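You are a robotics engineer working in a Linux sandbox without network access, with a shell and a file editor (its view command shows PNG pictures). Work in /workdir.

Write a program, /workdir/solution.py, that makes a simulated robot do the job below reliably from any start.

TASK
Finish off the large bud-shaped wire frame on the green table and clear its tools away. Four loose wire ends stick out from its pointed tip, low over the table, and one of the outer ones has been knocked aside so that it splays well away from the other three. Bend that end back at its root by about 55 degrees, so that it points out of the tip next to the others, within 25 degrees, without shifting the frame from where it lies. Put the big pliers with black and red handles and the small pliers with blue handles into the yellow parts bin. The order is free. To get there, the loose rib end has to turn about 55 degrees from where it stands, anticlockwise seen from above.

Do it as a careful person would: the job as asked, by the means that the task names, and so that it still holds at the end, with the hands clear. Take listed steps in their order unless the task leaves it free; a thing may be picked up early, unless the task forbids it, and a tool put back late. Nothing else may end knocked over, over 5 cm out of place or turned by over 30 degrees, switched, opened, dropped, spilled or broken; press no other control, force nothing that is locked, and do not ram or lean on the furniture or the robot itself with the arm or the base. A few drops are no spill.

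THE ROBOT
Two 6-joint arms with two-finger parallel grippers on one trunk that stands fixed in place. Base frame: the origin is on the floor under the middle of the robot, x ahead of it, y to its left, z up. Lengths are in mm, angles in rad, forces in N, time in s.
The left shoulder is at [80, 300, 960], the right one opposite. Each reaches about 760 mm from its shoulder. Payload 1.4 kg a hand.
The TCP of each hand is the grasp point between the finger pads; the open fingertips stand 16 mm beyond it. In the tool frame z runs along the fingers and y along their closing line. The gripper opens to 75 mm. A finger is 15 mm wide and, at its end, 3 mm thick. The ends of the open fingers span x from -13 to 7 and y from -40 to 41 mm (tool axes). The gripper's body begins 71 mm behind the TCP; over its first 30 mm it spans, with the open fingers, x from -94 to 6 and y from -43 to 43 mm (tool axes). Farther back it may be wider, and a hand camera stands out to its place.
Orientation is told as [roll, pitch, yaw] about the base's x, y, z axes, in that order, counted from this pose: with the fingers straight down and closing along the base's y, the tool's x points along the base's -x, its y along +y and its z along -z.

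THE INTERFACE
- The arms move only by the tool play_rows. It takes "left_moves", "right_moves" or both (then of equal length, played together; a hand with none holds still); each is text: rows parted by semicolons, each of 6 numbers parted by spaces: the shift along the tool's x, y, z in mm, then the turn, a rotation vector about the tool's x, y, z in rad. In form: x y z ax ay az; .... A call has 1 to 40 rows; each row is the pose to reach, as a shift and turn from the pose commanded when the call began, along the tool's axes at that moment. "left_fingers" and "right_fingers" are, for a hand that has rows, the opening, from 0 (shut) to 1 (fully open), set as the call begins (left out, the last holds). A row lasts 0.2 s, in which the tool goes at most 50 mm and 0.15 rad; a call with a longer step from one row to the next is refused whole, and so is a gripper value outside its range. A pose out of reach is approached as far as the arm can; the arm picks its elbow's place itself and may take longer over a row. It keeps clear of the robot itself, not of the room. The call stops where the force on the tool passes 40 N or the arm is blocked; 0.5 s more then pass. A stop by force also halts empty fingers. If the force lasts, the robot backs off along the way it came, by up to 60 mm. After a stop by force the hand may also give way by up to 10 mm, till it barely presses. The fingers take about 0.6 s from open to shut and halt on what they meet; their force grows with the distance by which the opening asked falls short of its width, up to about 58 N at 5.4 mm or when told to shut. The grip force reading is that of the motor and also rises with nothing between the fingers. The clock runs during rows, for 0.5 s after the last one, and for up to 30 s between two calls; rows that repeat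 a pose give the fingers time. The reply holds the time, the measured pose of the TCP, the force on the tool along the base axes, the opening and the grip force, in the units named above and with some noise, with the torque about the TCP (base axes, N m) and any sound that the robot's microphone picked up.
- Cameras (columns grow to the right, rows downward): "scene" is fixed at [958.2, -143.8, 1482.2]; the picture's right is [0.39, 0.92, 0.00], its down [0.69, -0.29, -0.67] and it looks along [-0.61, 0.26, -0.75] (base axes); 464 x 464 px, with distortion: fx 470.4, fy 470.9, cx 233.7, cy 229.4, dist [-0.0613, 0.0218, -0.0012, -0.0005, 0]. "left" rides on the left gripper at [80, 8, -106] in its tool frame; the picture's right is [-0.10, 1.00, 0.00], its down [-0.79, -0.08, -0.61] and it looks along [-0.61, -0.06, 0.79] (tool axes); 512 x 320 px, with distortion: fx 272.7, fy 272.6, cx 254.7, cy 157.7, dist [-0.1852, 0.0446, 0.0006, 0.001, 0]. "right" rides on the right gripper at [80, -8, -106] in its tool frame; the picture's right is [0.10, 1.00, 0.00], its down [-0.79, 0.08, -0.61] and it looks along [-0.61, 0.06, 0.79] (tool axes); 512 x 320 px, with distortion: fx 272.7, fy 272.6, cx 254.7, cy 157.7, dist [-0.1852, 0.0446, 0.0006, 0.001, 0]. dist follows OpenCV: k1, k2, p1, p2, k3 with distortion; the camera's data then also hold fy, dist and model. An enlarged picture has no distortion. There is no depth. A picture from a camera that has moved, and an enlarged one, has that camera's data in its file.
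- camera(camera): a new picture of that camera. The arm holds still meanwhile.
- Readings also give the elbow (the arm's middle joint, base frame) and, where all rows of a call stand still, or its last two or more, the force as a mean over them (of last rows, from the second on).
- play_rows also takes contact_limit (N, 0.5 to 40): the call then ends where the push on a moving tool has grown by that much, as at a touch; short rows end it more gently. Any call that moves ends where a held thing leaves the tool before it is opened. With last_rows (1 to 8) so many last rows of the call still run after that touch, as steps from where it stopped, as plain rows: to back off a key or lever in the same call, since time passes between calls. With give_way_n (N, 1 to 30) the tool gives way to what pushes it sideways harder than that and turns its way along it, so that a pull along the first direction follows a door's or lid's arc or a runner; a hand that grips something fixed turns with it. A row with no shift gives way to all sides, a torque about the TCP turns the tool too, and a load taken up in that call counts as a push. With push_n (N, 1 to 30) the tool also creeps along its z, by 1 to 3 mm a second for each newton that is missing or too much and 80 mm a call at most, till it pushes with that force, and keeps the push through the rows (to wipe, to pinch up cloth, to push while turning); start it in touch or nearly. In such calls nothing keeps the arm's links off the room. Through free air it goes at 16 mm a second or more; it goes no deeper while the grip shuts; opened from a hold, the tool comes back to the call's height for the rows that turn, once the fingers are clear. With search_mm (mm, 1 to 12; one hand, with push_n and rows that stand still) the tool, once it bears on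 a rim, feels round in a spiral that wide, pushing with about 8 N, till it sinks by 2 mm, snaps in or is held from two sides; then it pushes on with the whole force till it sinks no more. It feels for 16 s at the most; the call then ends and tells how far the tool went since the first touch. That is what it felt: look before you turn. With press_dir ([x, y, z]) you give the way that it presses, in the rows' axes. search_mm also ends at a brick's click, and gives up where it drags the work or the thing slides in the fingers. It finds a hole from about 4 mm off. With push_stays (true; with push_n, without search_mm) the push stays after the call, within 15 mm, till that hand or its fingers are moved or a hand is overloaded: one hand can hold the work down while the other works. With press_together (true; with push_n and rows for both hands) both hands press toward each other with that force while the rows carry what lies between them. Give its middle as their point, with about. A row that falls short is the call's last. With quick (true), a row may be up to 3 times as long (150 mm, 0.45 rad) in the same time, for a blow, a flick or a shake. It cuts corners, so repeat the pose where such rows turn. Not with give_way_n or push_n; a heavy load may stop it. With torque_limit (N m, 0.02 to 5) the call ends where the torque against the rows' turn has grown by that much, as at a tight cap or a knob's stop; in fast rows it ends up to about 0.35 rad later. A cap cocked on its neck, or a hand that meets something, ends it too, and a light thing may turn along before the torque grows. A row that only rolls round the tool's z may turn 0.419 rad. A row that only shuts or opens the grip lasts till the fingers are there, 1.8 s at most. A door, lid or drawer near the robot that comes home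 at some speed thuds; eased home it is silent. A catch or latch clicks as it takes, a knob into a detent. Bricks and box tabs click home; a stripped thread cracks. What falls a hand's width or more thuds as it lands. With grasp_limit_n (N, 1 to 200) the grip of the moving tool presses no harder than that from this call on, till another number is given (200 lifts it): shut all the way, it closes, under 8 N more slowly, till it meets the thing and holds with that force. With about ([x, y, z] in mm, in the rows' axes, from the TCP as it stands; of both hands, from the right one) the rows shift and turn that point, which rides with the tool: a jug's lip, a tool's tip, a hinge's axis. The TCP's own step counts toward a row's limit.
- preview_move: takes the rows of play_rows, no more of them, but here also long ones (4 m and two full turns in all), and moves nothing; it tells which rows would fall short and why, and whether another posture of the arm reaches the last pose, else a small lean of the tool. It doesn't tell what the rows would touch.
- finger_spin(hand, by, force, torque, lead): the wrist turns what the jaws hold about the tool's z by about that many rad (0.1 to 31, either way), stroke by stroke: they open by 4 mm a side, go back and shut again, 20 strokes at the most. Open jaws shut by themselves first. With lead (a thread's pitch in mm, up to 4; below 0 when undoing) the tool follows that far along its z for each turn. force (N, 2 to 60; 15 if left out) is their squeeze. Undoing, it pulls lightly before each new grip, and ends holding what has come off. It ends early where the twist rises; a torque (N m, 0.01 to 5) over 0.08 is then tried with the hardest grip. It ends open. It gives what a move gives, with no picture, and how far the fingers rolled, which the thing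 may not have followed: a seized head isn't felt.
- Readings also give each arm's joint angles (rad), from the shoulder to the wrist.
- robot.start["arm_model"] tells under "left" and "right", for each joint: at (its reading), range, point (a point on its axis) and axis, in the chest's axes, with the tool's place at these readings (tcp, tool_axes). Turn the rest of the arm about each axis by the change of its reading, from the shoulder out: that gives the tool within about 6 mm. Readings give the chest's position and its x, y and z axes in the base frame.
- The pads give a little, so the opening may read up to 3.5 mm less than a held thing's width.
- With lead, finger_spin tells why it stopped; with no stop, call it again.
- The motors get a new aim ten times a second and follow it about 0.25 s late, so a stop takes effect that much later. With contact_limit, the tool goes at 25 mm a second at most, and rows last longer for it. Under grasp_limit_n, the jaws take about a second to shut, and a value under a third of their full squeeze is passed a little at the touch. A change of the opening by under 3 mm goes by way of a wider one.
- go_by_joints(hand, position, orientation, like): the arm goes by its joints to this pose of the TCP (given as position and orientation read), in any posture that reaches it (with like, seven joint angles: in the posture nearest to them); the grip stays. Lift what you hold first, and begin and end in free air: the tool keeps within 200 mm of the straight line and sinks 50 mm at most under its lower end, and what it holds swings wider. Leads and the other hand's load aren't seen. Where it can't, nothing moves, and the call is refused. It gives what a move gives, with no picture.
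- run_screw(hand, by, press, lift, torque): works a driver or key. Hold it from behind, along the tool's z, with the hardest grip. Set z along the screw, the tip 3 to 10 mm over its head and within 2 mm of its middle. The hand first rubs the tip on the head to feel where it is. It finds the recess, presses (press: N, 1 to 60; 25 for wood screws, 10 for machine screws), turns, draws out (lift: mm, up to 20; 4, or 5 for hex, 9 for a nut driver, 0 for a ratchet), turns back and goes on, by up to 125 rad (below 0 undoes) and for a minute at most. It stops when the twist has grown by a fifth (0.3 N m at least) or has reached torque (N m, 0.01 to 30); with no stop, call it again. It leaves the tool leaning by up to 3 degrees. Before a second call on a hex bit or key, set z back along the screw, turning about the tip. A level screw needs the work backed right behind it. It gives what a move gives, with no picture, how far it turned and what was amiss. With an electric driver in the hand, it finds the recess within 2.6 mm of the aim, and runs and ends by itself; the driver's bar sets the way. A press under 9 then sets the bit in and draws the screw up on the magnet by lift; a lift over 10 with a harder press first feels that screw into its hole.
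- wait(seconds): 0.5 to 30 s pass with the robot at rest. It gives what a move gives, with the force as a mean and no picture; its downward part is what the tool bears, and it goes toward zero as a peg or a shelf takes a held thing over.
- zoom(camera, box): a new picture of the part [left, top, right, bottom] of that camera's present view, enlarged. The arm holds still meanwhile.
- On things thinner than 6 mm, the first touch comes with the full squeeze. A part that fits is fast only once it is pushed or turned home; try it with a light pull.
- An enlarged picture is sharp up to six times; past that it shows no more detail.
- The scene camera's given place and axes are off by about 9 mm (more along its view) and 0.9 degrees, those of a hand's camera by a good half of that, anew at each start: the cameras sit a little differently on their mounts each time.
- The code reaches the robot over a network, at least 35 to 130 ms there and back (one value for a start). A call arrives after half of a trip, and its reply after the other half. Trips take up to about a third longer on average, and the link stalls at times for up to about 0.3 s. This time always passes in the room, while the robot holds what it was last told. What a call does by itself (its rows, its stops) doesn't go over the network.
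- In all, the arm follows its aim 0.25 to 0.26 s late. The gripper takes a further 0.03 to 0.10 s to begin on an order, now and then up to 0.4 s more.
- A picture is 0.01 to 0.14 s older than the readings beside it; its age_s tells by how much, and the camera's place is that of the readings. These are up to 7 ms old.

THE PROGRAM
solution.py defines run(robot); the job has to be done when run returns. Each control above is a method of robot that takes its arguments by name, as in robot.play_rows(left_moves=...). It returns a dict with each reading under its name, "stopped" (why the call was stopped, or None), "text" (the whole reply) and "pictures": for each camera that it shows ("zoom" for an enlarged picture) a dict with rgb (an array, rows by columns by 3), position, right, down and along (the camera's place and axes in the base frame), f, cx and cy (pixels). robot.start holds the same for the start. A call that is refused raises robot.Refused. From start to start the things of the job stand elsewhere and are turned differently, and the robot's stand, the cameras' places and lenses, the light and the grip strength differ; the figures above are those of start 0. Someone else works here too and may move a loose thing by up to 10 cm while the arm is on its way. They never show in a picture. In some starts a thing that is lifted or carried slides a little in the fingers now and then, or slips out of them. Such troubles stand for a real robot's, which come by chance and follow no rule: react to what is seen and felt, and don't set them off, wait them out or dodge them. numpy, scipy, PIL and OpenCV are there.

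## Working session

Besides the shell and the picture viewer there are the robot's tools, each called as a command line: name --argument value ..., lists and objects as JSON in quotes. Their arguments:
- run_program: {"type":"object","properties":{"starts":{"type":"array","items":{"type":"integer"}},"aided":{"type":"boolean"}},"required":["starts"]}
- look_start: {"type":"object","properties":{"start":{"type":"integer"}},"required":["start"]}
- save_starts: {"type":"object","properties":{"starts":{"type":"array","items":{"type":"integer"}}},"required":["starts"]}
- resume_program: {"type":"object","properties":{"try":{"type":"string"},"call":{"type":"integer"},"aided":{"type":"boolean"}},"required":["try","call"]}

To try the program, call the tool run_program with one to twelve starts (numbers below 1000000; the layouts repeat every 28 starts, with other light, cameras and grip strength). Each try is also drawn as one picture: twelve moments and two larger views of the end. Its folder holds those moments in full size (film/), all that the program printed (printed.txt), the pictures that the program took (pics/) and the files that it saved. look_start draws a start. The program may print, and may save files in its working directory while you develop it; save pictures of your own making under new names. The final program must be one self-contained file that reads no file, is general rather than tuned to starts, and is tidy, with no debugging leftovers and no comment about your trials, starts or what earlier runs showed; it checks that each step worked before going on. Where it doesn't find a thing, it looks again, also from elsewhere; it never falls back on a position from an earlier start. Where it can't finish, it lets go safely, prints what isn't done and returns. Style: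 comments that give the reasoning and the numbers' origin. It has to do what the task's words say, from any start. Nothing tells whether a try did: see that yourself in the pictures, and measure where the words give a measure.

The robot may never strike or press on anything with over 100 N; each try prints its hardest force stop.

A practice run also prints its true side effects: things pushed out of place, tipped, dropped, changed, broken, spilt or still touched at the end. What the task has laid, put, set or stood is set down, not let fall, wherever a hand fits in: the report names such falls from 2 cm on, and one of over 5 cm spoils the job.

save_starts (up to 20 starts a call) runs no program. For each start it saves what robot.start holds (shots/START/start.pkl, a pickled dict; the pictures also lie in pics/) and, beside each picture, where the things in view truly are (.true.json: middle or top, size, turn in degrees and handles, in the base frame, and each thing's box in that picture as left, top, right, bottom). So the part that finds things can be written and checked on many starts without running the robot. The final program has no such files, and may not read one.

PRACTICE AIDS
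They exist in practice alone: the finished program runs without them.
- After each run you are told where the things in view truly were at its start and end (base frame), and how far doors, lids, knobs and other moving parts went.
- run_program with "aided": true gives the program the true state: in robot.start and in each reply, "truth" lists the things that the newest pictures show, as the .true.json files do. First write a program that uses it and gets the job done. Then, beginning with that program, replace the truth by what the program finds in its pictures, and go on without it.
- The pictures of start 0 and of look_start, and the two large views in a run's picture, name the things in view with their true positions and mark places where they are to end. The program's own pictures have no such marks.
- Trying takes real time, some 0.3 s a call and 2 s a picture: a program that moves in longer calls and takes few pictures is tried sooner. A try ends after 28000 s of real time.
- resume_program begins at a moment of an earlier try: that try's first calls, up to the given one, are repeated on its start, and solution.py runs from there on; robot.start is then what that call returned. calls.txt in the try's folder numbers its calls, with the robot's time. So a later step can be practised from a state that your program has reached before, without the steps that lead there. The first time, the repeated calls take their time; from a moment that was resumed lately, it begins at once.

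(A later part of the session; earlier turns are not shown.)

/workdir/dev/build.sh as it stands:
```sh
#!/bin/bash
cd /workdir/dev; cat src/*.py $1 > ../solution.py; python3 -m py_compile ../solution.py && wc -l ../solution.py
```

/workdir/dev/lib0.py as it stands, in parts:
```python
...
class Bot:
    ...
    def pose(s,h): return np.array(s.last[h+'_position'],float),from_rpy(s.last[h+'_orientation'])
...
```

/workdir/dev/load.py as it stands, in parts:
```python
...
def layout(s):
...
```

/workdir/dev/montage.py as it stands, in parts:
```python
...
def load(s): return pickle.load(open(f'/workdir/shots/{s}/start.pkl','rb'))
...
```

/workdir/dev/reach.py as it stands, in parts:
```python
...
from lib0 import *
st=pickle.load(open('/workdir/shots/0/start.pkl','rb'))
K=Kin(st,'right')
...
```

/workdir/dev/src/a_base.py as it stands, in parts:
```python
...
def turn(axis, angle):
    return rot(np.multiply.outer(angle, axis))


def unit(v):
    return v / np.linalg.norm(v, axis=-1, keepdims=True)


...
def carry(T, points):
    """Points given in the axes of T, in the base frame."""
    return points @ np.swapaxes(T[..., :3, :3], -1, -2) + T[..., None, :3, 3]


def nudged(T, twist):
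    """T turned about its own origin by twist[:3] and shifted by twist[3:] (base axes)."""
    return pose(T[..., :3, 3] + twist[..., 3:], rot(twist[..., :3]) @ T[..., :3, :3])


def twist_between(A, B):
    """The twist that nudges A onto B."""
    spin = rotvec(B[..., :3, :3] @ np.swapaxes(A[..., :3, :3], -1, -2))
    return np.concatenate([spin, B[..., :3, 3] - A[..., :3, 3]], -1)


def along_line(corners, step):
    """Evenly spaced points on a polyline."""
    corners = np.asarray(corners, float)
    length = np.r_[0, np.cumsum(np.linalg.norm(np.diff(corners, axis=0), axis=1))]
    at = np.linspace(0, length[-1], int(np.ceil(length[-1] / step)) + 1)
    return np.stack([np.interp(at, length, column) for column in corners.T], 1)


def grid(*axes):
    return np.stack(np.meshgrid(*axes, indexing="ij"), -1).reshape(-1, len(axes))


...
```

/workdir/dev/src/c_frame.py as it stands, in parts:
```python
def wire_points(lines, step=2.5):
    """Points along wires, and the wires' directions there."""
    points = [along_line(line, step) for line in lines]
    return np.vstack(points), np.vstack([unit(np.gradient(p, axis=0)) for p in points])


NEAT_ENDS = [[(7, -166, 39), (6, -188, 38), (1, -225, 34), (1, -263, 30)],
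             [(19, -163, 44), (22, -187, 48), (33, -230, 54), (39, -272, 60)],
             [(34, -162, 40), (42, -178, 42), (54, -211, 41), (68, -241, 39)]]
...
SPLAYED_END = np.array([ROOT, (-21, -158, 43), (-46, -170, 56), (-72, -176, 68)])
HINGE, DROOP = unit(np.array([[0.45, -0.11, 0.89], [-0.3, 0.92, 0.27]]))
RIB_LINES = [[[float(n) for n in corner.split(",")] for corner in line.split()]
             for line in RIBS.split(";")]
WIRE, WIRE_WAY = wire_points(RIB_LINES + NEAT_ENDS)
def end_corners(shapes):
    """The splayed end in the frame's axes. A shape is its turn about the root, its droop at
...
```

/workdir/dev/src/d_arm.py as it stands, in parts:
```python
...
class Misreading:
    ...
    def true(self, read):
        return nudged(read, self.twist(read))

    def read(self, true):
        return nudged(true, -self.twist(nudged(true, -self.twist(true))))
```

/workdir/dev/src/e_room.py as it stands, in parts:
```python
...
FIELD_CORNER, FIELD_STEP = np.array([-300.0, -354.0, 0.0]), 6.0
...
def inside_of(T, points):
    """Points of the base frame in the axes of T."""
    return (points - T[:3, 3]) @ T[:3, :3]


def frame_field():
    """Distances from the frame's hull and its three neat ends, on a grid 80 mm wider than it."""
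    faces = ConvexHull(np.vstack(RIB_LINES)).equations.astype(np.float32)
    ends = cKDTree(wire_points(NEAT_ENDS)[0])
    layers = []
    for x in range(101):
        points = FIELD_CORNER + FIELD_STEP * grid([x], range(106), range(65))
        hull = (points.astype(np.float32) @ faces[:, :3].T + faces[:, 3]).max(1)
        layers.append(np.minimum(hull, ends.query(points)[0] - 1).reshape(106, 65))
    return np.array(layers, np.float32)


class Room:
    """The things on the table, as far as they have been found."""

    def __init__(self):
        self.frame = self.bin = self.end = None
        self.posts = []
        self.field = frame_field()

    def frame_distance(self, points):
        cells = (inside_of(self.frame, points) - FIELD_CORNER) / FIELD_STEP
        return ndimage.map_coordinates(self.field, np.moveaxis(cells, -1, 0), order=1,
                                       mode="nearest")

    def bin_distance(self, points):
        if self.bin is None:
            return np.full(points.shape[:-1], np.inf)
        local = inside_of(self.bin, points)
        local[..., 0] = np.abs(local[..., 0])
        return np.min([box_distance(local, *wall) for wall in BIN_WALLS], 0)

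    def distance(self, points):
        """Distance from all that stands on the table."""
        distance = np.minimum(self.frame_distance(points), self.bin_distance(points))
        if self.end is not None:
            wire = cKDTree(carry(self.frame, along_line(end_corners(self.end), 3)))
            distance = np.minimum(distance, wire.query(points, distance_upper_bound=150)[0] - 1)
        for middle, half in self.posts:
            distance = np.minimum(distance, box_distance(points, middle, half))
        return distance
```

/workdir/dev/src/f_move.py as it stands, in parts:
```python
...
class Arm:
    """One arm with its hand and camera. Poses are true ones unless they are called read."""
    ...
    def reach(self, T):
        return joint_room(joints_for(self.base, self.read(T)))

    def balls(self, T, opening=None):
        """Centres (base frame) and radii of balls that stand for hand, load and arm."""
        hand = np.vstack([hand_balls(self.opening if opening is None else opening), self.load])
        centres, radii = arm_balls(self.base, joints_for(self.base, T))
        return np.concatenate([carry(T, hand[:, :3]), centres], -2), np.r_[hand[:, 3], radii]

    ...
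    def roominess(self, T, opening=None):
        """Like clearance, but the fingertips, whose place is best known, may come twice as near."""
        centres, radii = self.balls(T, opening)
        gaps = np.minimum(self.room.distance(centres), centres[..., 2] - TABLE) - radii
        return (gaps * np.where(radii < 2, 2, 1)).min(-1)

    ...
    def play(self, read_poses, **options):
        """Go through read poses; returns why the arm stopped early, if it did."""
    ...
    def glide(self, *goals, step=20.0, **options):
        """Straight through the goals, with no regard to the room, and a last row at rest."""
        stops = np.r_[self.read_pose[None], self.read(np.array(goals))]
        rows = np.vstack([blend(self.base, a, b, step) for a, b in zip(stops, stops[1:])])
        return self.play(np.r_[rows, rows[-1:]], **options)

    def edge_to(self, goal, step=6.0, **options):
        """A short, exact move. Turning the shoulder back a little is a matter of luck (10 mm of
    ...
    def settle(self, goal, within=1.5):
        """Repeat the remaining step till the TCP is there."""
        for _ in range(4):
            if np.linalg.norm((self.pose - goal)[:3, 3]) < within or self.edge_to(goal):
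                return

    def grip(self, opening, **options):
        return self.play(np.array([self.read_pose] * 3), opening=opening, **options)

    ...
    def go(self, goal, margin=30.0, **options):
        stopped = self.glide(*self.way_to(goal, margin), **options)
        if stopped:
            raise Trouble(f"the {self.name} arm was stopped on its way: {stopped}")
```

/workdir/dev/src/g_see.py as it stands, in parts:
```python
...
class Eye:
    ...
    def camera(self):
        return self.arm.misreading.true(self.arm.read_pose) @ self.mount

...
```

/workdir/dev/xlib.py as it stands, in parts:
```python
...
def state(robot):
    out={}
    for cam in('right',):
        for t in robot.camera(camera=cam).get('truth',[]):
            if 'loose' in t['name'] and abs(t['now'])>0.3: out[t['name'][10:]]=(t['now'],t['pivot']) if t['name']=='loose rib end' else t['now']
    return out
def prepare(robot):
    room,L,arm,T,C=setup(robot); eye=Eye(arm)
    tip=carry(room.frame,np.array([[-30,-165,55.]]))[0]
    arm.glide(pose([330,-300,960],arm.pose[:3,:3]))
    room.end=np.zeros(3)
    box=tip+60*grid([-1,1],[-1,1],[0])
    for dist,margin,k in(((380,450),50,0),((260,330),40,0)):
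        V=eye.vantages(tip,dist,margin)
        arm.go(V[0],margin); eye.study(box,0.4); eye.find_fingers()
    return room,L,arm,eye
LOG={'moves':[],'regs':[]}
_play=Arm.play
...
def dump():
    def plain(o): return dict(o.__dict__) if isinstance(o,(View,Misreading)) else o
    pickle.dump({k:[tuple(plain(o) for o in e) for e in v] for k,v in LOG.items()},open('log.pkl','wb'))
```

View /workdir/viz/a.png

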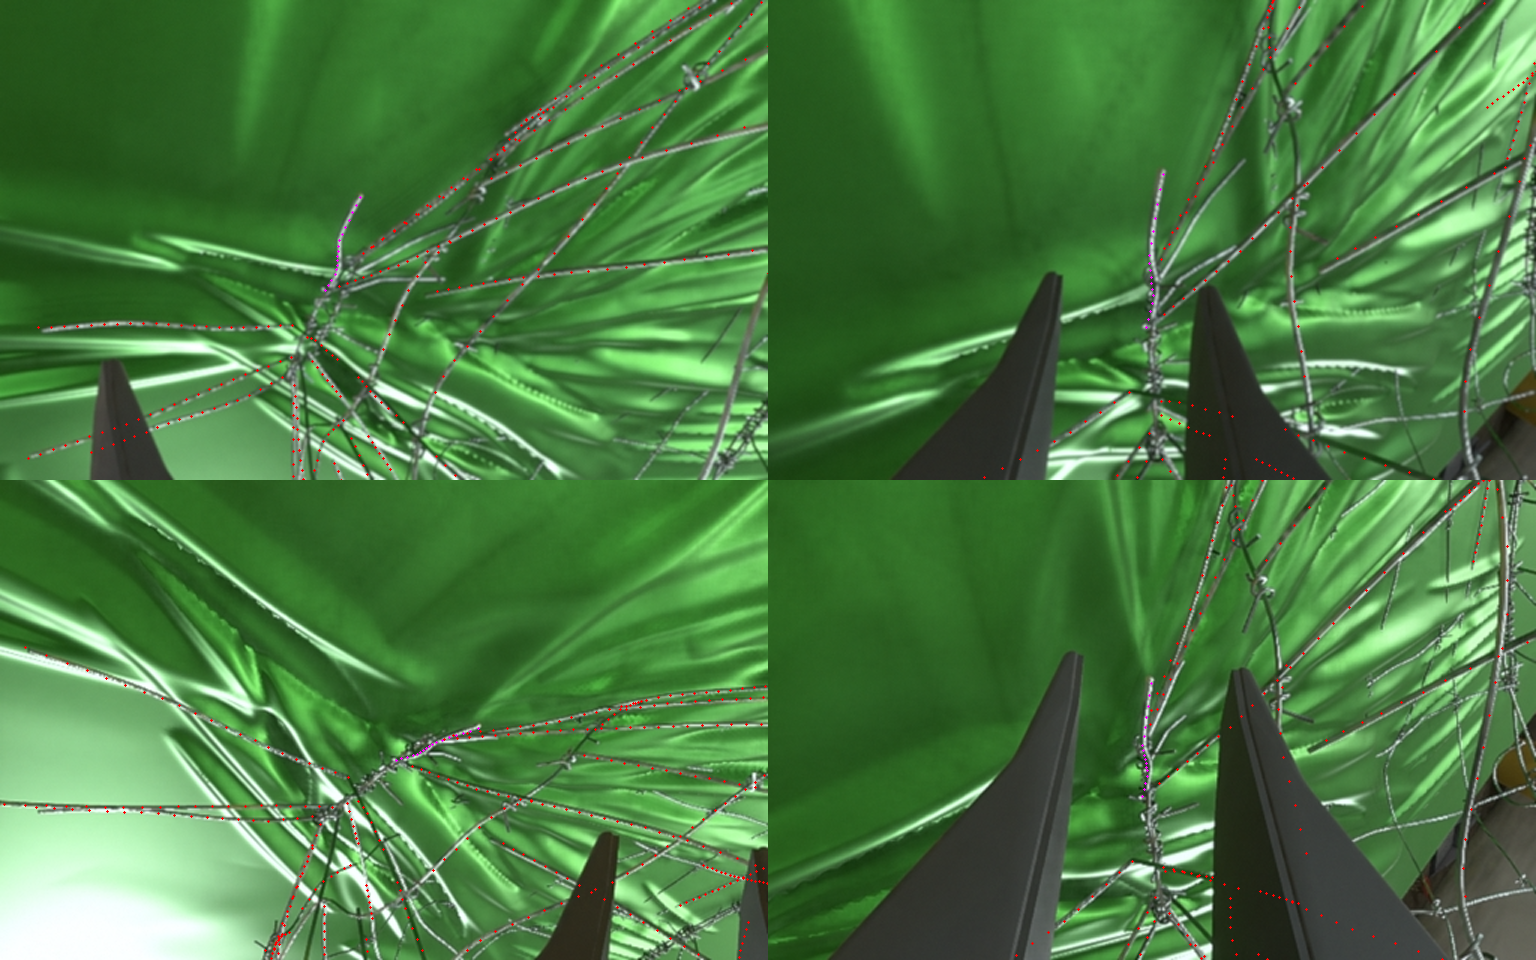

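```bash
cd /workdir/dev; python3 - <<'E'
import re
s=open('src/e_room.py').read()
a=s.index('def frame_field'); b=s.index('class Room')
s=s[:a]+'''def frame_field():
    """Distances from the frame, on a grid 80 mm wider than it. The frame counts as its wires,
    and as solid from 15 mm inside their hull, so that no finger is led in between the ribs."""
    faces = ConvexHull(np.vstack(RIB_LINES)).equations.astype(np.float32)
    wires = cKDTree(WIRE)
    layers = []
    for x in range(101):
        points = FIELD_CORNER + FIELD_STEP * grid([x], range(106), range(65))
        hull = (points.astype(np.float32) @ faces[:, :3].T + faces[:, 3]).max(1)
        wire = wires.query(points, distance_upper_bound=60)[0] - 1
        layers.append(np.minimum(hull + np.interp(hull, (25, 45), (15, 0)), wire).reshape(106, 65))
    return np.array(layers, np.float32)


'''+s[b:]
open('src/e_room.py','w').write(s)
E
cat > src/h_bend.py <<'E'


# ---------------------------------------------------------------- bending the wire end

PAD_POINT = np.array([-7.0, 0.0, 0.0])  # 13 mm or more inside every edge of the pad


def pad_axes(shape):
    """Axes of a pad that lies flat against the wire's last link, square to its path: x down the
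    hinge, y against the push, z towards the root."""
    corners = end_corners(shape)
    way = unit(corners[3] - corners[2])
    push = unit(np.cross(HINGE, way))
    return np.array([np.cross(push, way), -push, -way]).T


def fork_places(shape, axes, finger):
    """Where the wire's end lies on the pad that pushes it, for each of the tool's axes: the TCP's
    place with shut fingers, and the gap that the wire takes up between the pads."""
    corners = end_corners(shape)
    wire = along_line(corners[:0:-1], 4)
    local = (wire - wire[1]) @ axes + PAD_POINT
    x, y, z = np.moveaxis(local, -1, 0)
    between = (x < 8) & (z < 18) & (x > z - 31)
    ahead = y * finger[:, None]
    behind = np.where(between, ahead, 0).max(1) + 1
    taken = behind - np.where(between, ahead, 0).min(1) + 1
    return wire[1] - axes @ PAD_POINT + (behind * finger)[:, None] * axes[:, :, 1], taken
E
cat > t_pt.py <<'E'
from load import *
class Rb: pass
def mk(s):
    r,T,C=layout(s); rb=Rb(); rb.start=pickle.load(open('/workdir/shots/0/start.pkl','rb')); return Arm(rb,'right',r),r,C
def study(s,a0,a1,top):
    arm,r,C=mk(s)
    att=grid(np.radians(np.arange(-30,top+1,5)),np.radians(np.arange(-10,91,5)),np.radians(np.arange(-50,11,10)),[1,-1])
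    dip,sw,sl,fi=att.T
    axes=pad_axes([np.radians(a0),0,0])@turn(Z,dip)@turn(X,sl)@turn(Y,sw)@turn(Z,np.pi*(fi<0))
    A=np.radians(np.linspace(a0,a1,4)); pl=[fork_places([a,0,0],axes,fi) for a in A]
    gap=np.max([p[1] for p in pl],0)+6
    room=np.full(len(att),99.); lim=np.zeros(len(att),int)
    Ps=[r.frame@pose(p[0]-(fi*(gap/2-(5 if k==0 else 0)))[:,None]*axes[:,:,1],axes) for k,p in enumerate(pl)]
    ok=np.min([arm.reach(P) for P in Ps],0)>0.03; room[~ok]=-99
    G=np.ceil(gap/3)*3
    for k,P in enumerate(Ps):
        for g in np.unique(G):
            m=(G==g)&(room>-5)
            if m.any(): room[m]=np.minimum(room[m],arm.roominess(P[m],g))
    b=room.argmax(); z=np.where(sl>-0.4,room,-99).argmax()
    return '%3d %-16s|%3d %-14s'%(room[b],(np.degrees(att[b,:3]).round().astype(int).tolist()+[int(fi[b])]).__str__().replace(' ',''),room[z],(np.degrees(att[z,:3]).round().astype(int).tolist()).__str__().replace(' ',''))
for s in (13,4,0,1,3,6,24,26,15,17,11,9,20):
    print('%2d'%s,*[study(s,*x) for x in((0,52,25),(0,25,25),(0,25,35),(25,52,25))],sep=' ')
E
time python3 t_pt.py
```

```text
13   9 [15,35,-40,1]   |  4 [25,50,0]       12 [15,35,-40,1]   |  1 [25,50,-20]     18 [35,50,-40,1]   | 11 [35,55,0]       22 [15,35,-10,1]   | 22 [15,35,-10]   
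 4   9 [15,35,-40,1]   |  1 [25,45,-20]     12 [15,35,-40,1]   |  1 [25,50,-20]     18 [35,50,-40,1]   | 10 [35,55,-20]     22 [15,35,-10,1]   | 22 [15,35,-10]   
 0   6 [10,30,-40,1]   | -2 [-30,0,-20]     12 [15,35,-40,1]   |  0 [25,45,-20]     14 [30,45,-40,1]   |  6 [35,45,10]      19 [5,30,-10,1]    | 19 [5,30,-10]    
 1  14 [20,25,-20,1]   | 14 [20,25,-20]     19 [20,30,-30,1]   | 16 [25,30,-20]     19 [30,35,-20,1]   | 19 [30,35,-20]     25 [15,20,10,1]    | 25 [15,20,10]    
 3   5 [-20,10,-40,1]  | -2 [-30,0,-20]     12 [15,35,-40,1]   |  0 [25,45,-20]     12 [15,35,-40,1]   |  6 [35,45,10]      17 [0,25,-10,1]    | 17 [0,25,-10]    
 6   4 [-25,5,-30,1]   | -2 [-30,0,-20]      8 [-25,5,-40,1]   |  0 [-30,-5,-20]     8 [-25,5,-40,1]   |  0 [-30,-5,-20]    12 [-30,20,-10,1]  | 12 [-30,20,-10]  
24   4 [-25,5,-30,1]   | -2 [-30,0,-20]      8 [-25,5,-40,1]   |  0 [-30,-5,-20]     8 [-25,5,-40,1]   |  0 [-30,-5,-20]    12 [-30,20,-10,1]  | 12 [-30,20,-10]  
26   4 [-25,5,-30,1]   | -2 [-30,0,-20]      8 [-25,5,-40,1]   |  0 [-30,-5,-20]     8 [-25,5,-40,1]   |  0 [-30,-5,-20]    15 [-20,20,-10,1]  | 15 [-20,20,-10]  
15   4 [-25,5,-30,1]   | -2 [-30,0,-20]      8 [-25,5,-40,1]   |  0 [-30,-5,-20]     8 [-25,5,-40,1]   |  0 [-30,-5,-20]    15 [-20,20,-10,1]  | 15 [-20,20,-10]  
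17   5 [-20,10,-40,1]  | -2 [-30,0,-20]      9 [20,35,-40,1]   |  0 [-30,-5,-20]     9 [20,35,-40,1]   |  0 [-30,-5,-20]    17 [0,25,-10,1]    | 17 [0,25,-10]    
11   5 [-20,10,-40,1]  | -2 [-30,0,-20]      9 [-30,0,-50,1]   |  0 [-30,-5,-20]     9 [-30,0,-50,1]   |  0 [-30,-5,-20]    15 [-20,20,-10,1]  | 15 [-20,20,-10]  
 9  -1 [10,35,-30,1]   | -4 [25,5,10]        7 [25,45,-30,1]   |  1 [20,5,10]        7 [25,45,-30,1]   |  1 [20,5,10]        3 [25,30,10,1]    |  3 [25,30,10]    
20  -2 [25,45,10,1]    | -2 [25,45,10]       0 [25,50,-10,1]   |  0 [25,50,-10]      9 [35,55,0,1]     |  9 [35,55,0]       -5 [-20,25,10,1]   | -5 [-20,25,10]   
real	0m7.607s
user	0m8.674s
sys	0m0.439s
```

```bash
cd /workdir/dev; cat > t_lim.py <<'E'
from load import *
class Rb: pass
def mk(s):
    r,T,C=layout(s); rb=Rb(); rb.start=pickle.load(open('/workdir/shots/0/start.pkl','rb')); return Arm(rb,'right',r),r,C
def lim(s,att,a=0,gap=18):
    arm,r,C=mk(s); dip,sw,sl=np.radians(att[:3]); fi=np.array([att[3]])
    axes=(pad_axes([np.radians(a),0,0])@turn(Z,dip)@turn(X,sl)@turn(Y,sw)@turn(Z,np.pi*(fi[0]<0)))[None]
    p=fork_places([np.radians(a),0,0],axes,fi)
    P=(r.frame@pose(p[0]-(fi*(gap/2-5))[:,None]*axes[:,:,1],axes))[0]
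    c,rad=arm.balls(P,gap); out=[]
    for nm,d in(('frame',r.frame_distance(c)),('bin',r.bin_distance(c)),('table',c[:,2]-720)):
        d=d-rad
        for cls,m in(('f',rad<2),('b',rad>2)):
            k=np.where(m,d,999).argmin()
            if d[k]<25: out.append('%s %d tool%s'%(nm,d[k],inside_of(P,c[k]).round().astype(int).tolist())+(' fr%s'%inside_of(r.frame,c[k]).round().astype(int).tolist() if nm=='frame' else ''))
    print(s,att,'taken %.0f reach %.2f'%(p[1][0],arm.reach(P)),' | '.join(out))
if __name__=='__main__':
  for att in([25,50,0,1],[25,60,0,1],[35,55,0,1],[25,35,0,1],[15,35,-40,1],[25,50,-20,1],[0,10,-40,1],[25,90,0,1],[25,90,0,-1]): lim(13,att)
  for att in([-25,5,-40,1],[0,10,-40,1],[15,35,-40,1],[35,45,0,1]): lim(6,att)
  for s in range(28): print(s,layout(s)[2],end=' ')
E
python3 t_lim.py
```

```text
13 [25, 50, 0, 1] taken 2 reach 1.06 frame 3 tool[-70, 33, -50] fr[-16, -187, 134] | frame 0 tool[-68, 33, -68] fr[-22, -196, 148] | bin 8 tool[88, -16, -116]
13 [25, 60, 0, 1] taken 2 reach 0.76 frame 2 tool[-38, 33, -50] fr[-39, -180, 125] | frame -3 tool[-84, 33, -68] fr[7, -193, 140]
13 [35, 55, 0, 1] taken 2 reach 0.88 frame 12 tool[-43, 25, -34] fr[-36, -188, 107] | frame 12 tool[-36, 33, -68] fr[-46, -203, 138] | bin 15 tool[88, -16, -116]
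13 [25, 35, 0, 1] taken 2 reach 1.19 frame 8 tool[-59, 33, -50] fr[-44, -189, 139] | frame 5 tool[-52, 33, -68] fr[-59, -195, 150] | bin -13 tool[88, -16, -116]
13 [15, 35, -40, 1] taken 17 reach 0.68 frame 7 tool[-92, 33, -50] fr[-37, -186, 165] | frame 11 tool[-84, 33, -68] fr[-48, -202, 169] | bin 11 tool[88, 16, -116]
13 [25, 50, -20, 1] taken 9 reach 0.83 frame 1 tool[-92, 33, -50] fr[-6, -185, 148] | frame 2 tool[-84, 33, -68] fr[-17, -198, 158] | bin 8 tool[88, 16, -116]
13 [0, 10, -40, 1] taken 17 reach 0.66 frame 10 tool[-12, 11, 16] fr[-65, -156, 69] | frame 24 tool[-84, 33, -68] fr[-84, -207, 168] | bin 5 tool[88, 16, -116] | table 2 tool[88, -16, -116]
13 [25, 90, 0, 1] taken 2 reach -0.22 frame -2 tool[-92, 33, -50] fr[32, -158, 84] | frame -8 tool[-36, 33, -68] fr[-10, -179, 120]
13 [25, 90, 0, -1] taken 2 reach -1.09 frame 1 tool[6, -33, -50] fr[-32, -173, 114] | frame -1 tool[-20, -33, -68] fr[-47, -188, 138]
6 [-25, 5, -40, 1] taken 17 reach 0.44 frame 1 tool[-83, -11, -41] fr[-49, -183, 150] | frame 8 tool[-84, 0, -68] fr[-70, -196, 167] | bin 24 tool[88, 16, -116]
6 [0, 10, -40, 1] taken 17 reach 0.60 frame 10 tool[-12, 11, 16] fr[-65, -156, 69] | frame 24 tool[-84, 33, -68] fr[-84, -207, 168] | bin 5 tool[88, 16, -116] | table 2 tool[88, -16, -116]
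6 [15, 35, -40, 1] taken 17 reach -0.21 frame 7 tool[-92, 33, -50] fr[-37, -186, 165] | frame 11 tool[-84, 33, -68] fr[-48, -202, 169] | bin 11 tool[88, 16, -116]
6 [35, 45, 0, 1] taken 2 reach -0.21 frame 15 tool[-12, 11, 16] fr[-58, -161, 61] | frame 15 tool[-36, 33, -68] fr[-59, -203, 140] | bin -3 tool[88, -16, -116]
0 [681.  84.] 1 [736.  84.] 2 [706. 134.] 3 [688.  34.] 4 [656. 136.] 5 [680.  34.] 6 [744.  84.] 7 [732. 126.] 8 [606. 111.] 9 [656. 246.] 10 [683.  34.] 11 [706. 184.] 12 [684.  84.] 13 [578.  84.] 14 [687.  84.] 15 [732.  96.] 16 [606.  49.] 17 [706.  60.] 18 [685.  34.] 19 [656. 110.] 20 [656.  64.] 21 [606. 131.] 22 [648. 150.] 23 [666. 144.] 24 [742.  34.] 25 [606.  60.] 26 [724.  84.] 27 [638. 134.] 
```

```bash
cd /workdir/dev; cat > t_o.py <<'E'
from load import *
ims=[]
for a,b in((0,1),(1,2),(0,2)):
    im=np.full((600,560,3),255,np.uint8)
    def px(p): return tuple(np.round([280+p[a]*1.0,330-p[b]*1.0 if b==1 else 500-p[b]*1.0]).astype(int).tolist())
    for g in range(-300,301,50):
        p=np.zeros(3); p[a]=g; p[b]=-400; q=p.copy(); q[b]=400; cv2.line(im,px(p),px(q),(225,225,225) if g else (150,150,150))
        p=np.zeros(3); p[b]=g; p[a]=-400; q=p.copy(); q[a]=400; cv2.line(im,px(p),px(q),(225,225,225) if g else (150,150,150))
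    for L,c in((RIB_LINES,(0,0,0)),(NEAT_ENDS,(255,0,0)),([SPLAYED_END,end_corners([0.96,0,0])],(0,0,255))):
        for l in L:
            l=np.array(l,float)
            for p,q in zip(l,l[1:]): cv2.line(im,px(p),px(q),c,1,cv2.LINE_AA)
    ims.append(im)
cv2.imwrite('/workdir/viz/a.png',np.hstack(ims))
for l in RIB_LINES:
    l=np.array(l)
    if (l[:,1]<-150).any(): print(l[l[:,1]<-130].astype(int).tolist())
E
rm -f ../viz/a.png; python3 t_o.py
```

```text
[[-126, -134, 128], [-110, -142, 114], [-96, -144, 103], [-40, -151, 64], [-13, -154, 42]]
[[-17, -185, 150], [-6, -187, 150], [28, -190, 143], [41, -190, 142], [57, -186, 136], [68, -180, 129], [80, -172, 123]]
[[45, -154, 34], [74, -151, 51], [98, -146, 64]]
[[-94, -145, 114], [-87, -152, 118], [-78, -159, 120], [-56, -170, 123], [-47, -173, 126]]
[[-140, -136, 181], [-128, -144, 166], [-119, -148, 157], [-98, -149, 136], [-75, -153, 112], [-52, -155, 90]]
[[-30, -185, 190], [1, -189, 203], [11, -190, 205], [28, -191, 204], [50, -191, 197], [72, -186, 188], [91, -177, 179], [109, -167, 164], [128, -157, 141]]
[[-31, -168, 94], [-47, -158, 82], [-53, -153, 78], [-57, -145, 75]]
[[-94, -141, 251], [-91, -151, 240], [-87, -162, 224], [-77, -171, 202], [-64, -178, 180], [-52, -181, 159], [-44, -179, 141]]
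[[-36, -183, 192], [-47, -169, 228], [-47, -165, 239], [-47, -157, 252], [-49, -153, 257]]
[[-14, -170, 78], [-12, -169, 76], [-4, -168, 58], [1, -167, 52]]
[[45, -180, 101], [51, -177, 97], [68, -164, 78], [82, -154, 68], [88, -147, 63]]
[[-7, -175, 104], [-13, -180, 124], [-20, -184, 144], [-29, -185, 170]]
[[85, -170, 136], [98, -173, 160], [104, -172, 169], [108, -170, 179], [112, -164, 191], [115, -149, 209], [122, -138, 225]]
[[38, -162, 49], [55, -168, 76], [65, -170, 92], [74, -169, 109]]
[[38, -181, 99], [40, -184, 106], [45, -186, 125], [56, -187, 160], [60, -188, 180], [63, -188, 192], [66, -186, 204], [69, -182, 216], [69, -177, 227], [70, -163, 248], [67, -150, 261], [64, -138, 270]]
[[81, -161, 75], [101, -159, 95], [116, -158, 115], [127, -155, 125]]
[[-19, -170, 91], [-29, -175, 108], [-38, -177, 127]]
[[3, -187, 210], [4, -187, 219], [4, -184, 229], [4, -179, 239], [4, -173, 247], [-1, -153, 273]]
[[-44, -164, 247], [-34, -167, 246], [-8, -179, 233], [6, -183, 227], [24, -185, 225], [42, -185, 224], [61, -182, 224], [75, -176, 223], [105, -160, 213], [123, -150, 202]]
```

View /workdir/viz/a.png

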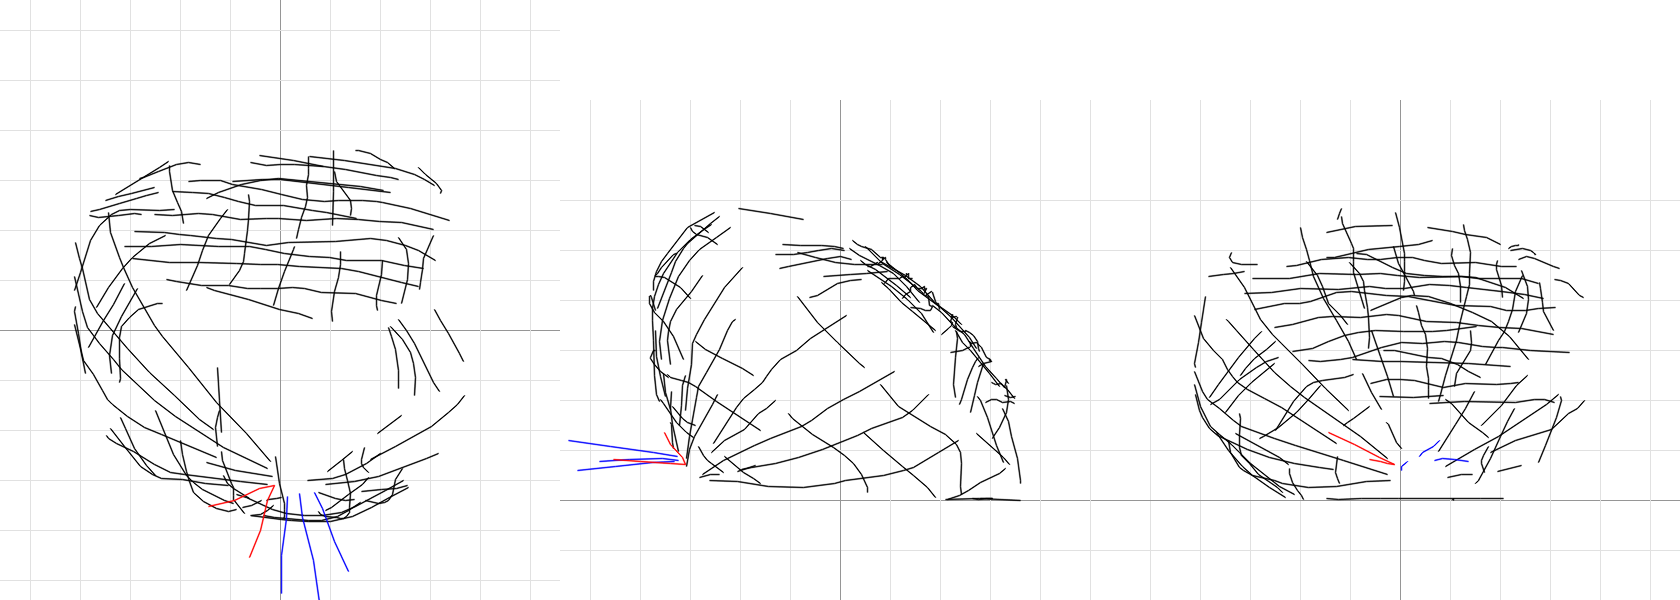

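```bash
cd /workdir/dev; python3 - <<'E'
s=open('src/e_room.py').read()
a=s.index('def frame_field'); b=s.index('class Room')
s=s[:a]+'''def frame_field():
    """Distances from the frame's hull and its three neat ends, on a grid 80 mm wider than it."""
    faces = ConvexHull(np.vstack(RIB_LINES)).equations.astype(np.float32)
    ends = cKDTree(wire_points(NEAT_ENDS)[0])
    layers = []
    for x in range(101):
        points = FIELD_CORNER + FIELD_STEP * grid([x], range(106), range(65))
        hull = (points.astype(np.float32) @ faces[:, :3].T + faces[:, 3]).max(1)
        layers.append(np.minimum(hull, ends.query(points)[0] - 1).reshape(106, 65))
    return np.array(layers, np.float32)


'''+s[b:]
open('src/e_room.py','w').write(s)
s=open('xlib.py').read()
s=s.replace("""        for t in robot.camera(camera=cam).get('truth',[]):
            if 'loose' in t['name'] and abs(t['now'])>0.3: out[t['name'][10:]]=(t['now'],t['pivot']) if t['name']=='loose rib end' else t['now']""",
"""        for t in robot.camera(camera=cam).get('truth',[]):
            if 'loose' in t['name'] and abs(t['now'])>0.7: out[t['name'][10:]]=(t['now'],t['pivot']) if t['name']=='loose rib end' else t['now']""")
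s=s.replace("    return room,L,arm,eye\n","    arm.C=tuple(int(c) for c in C); return room,L,arm,eye\n")
open('xlib.py','w').write(s)
E
cat > x5.py <<'E'

def run(robot):
    try: main(robot)
    finally: dump()
PAR={(656,136):[((45,60,-10,1),0,28,6),((15,35,-10,1),None,52,6)],(656,110):[((35,55,-10,1),0,28,6),((15,35,-10,1),None,52,12)],(578,84):[((15,35,-40,1),0,50,6)],(606,111):[((35,50,-40,1),0,50,6)]}
def main(robot):
    room,L,arm,eye=prepare(robot); now=np.zeros(3)
    key=min(PAR,key=lambda k:np.abs(np.subtract(k,arm.C)).sum())
    for att,a0,a1,speed in PAR[key]:
        dip,sw,sl=np.radians(att[:3]); fi=np.array([att[3]])
        pad=pad_axes(now)@turn(Z,dip); axes=(pad@turn(X,sl)@turn(Y,sw)@turn(Z,np.pi*(fi[0]<0)))[None]
        A=np.linspace(now[0],np.radians(a1),2+int((np.radians(a1)-now[0])*70/speed)); pl=[fork_places(np.r_[a,now[1:]],axes,fi) for a in A]
        gap=max(p[1][0] for p in pl)+9
        P=[(room.frame@pose(p[0]-(fi*(gap/2-(4 if k==0 else 0)))[:,None]*axes[:,:,1],axes))[0] for k,p in enumerate(pl)]
        room.end=None
        outs=np.array([nudged(P[0],np.r_[0,0,0,-room.frame[:3,:3]@pad@o]) for o in ((34,0,0),(24,0,24),(8,0,34))])
        O=outs[arm.roominess(outs,gap).argmax()]
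        print(att,'gap %.0f'%gap,'room',arm.roominess(np.array([O,P[0],P[len(P)//2],P[-1]]),gap))
        room.end=now
        arm.grip(gap); arm.go(O,20); arm.settle(O,3); eye.study(carry(room.frame,end_corners(now)),0.45); arm.settle(O,2.5)
        arm.edge_to(nudged(O,twist_between(O,P[0])/2),step=3); arm.edge_to(P[0],step=3); arm.settle(P[0],3)
        print(' in',twist_between(P[0],arm.pose)[3:],state(robot))
        arm.play(arm.read(np.array(P[1:]+P[-1:])))
        err=twist_between(P[-1],arm.pose)[3:]
        pad=pad_axes(np.r_[A[-1],now[1:]])@turn(Z,dip); room.end=None
        B=nudged(arm.pose,np.r_[0,0,0,axes[0,:,1]*fi[0]*3])
        st=state(robot); print(' end',err,st)
        outs=np.array([nudged(B,np.r_[0,0,0,-room.frame[:3,:3]@pad@o]) for o in ((34,0,0),(24,0,24),(8,0,34))])
        arm.glide(B,outs[arm.roominess(outs,gap).argmax()],step=4)
        st=state(robot); print(' out',st)
        if 'end' not in st: return
        now=np.radians([55-st['end'][0],-st.get('end middle',0),-st.get('end tip',0)]); room.end=now
        print(end_corners(now)[-1])
E
python3 - <<'E'
import os; os.chdir('/workdir/dev')
exec(open('load.py').read())
print(end_corners(np.radians([[0,0,0],[0,10,0],[0,0,10]]))[:,-1])
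for t in json.load(open('/workdir/shots/13/pics/000_scene.true.json'))['things']+json.load(open('/workdir/shots/13/pics/000_right.true.json'))['things']+json.load(open('/workdir/shots/8/pics/000_scene.true.json'))['things']:
    if 'loose' in t['name'] and t['pivot'][0]<600: print(t)
E
./build.sh "xlib.py x5.py"
```

```text
[[ -72.   -176.     68.  ]
 [ -66.43 -176.73   76.69]
 [ -70.91 -180.85   66.85]]
{'name': 'loose rib end middle', 'centre': [544.0, -80.0, 770.0], 'moves': 'turns', 'axis': [-0.3, 0.92, 0.27], 'pivot': [557.0, -74.0, 763.0], 'now': -0.0, 'shut_open': [0.0, 178.0]}
{'name': 'loose rib end middle', 'centre': [544.0, -80.0, 770.0], 'moves': 'turns', 'axis': [-0.3, 0.92, 0.27], 'pivot': [557.0, -74.0, 763.0], 'now': -0.0, 'shut_open': [0.0, 178.0]}
{'name': 'loose rib end tip', 'centre': [547.0, -62.0, 782.0], 'moves': 'turns', 'axis': [-0.45, 0.11, -0.89], 'pivot': [560.0, -59.0, 776.0], 'now': -0.0, 'shut_open': [0.0, 178.0]}
956 ../solution.py
```

```bash
cd /workdir/dev; sed -i "s/-st.get('end middle',0)/st.get('end middle',0)/" x5.py; ./build.sh "xlib.py x5.py"
```

```text
956 ../solution.py
```

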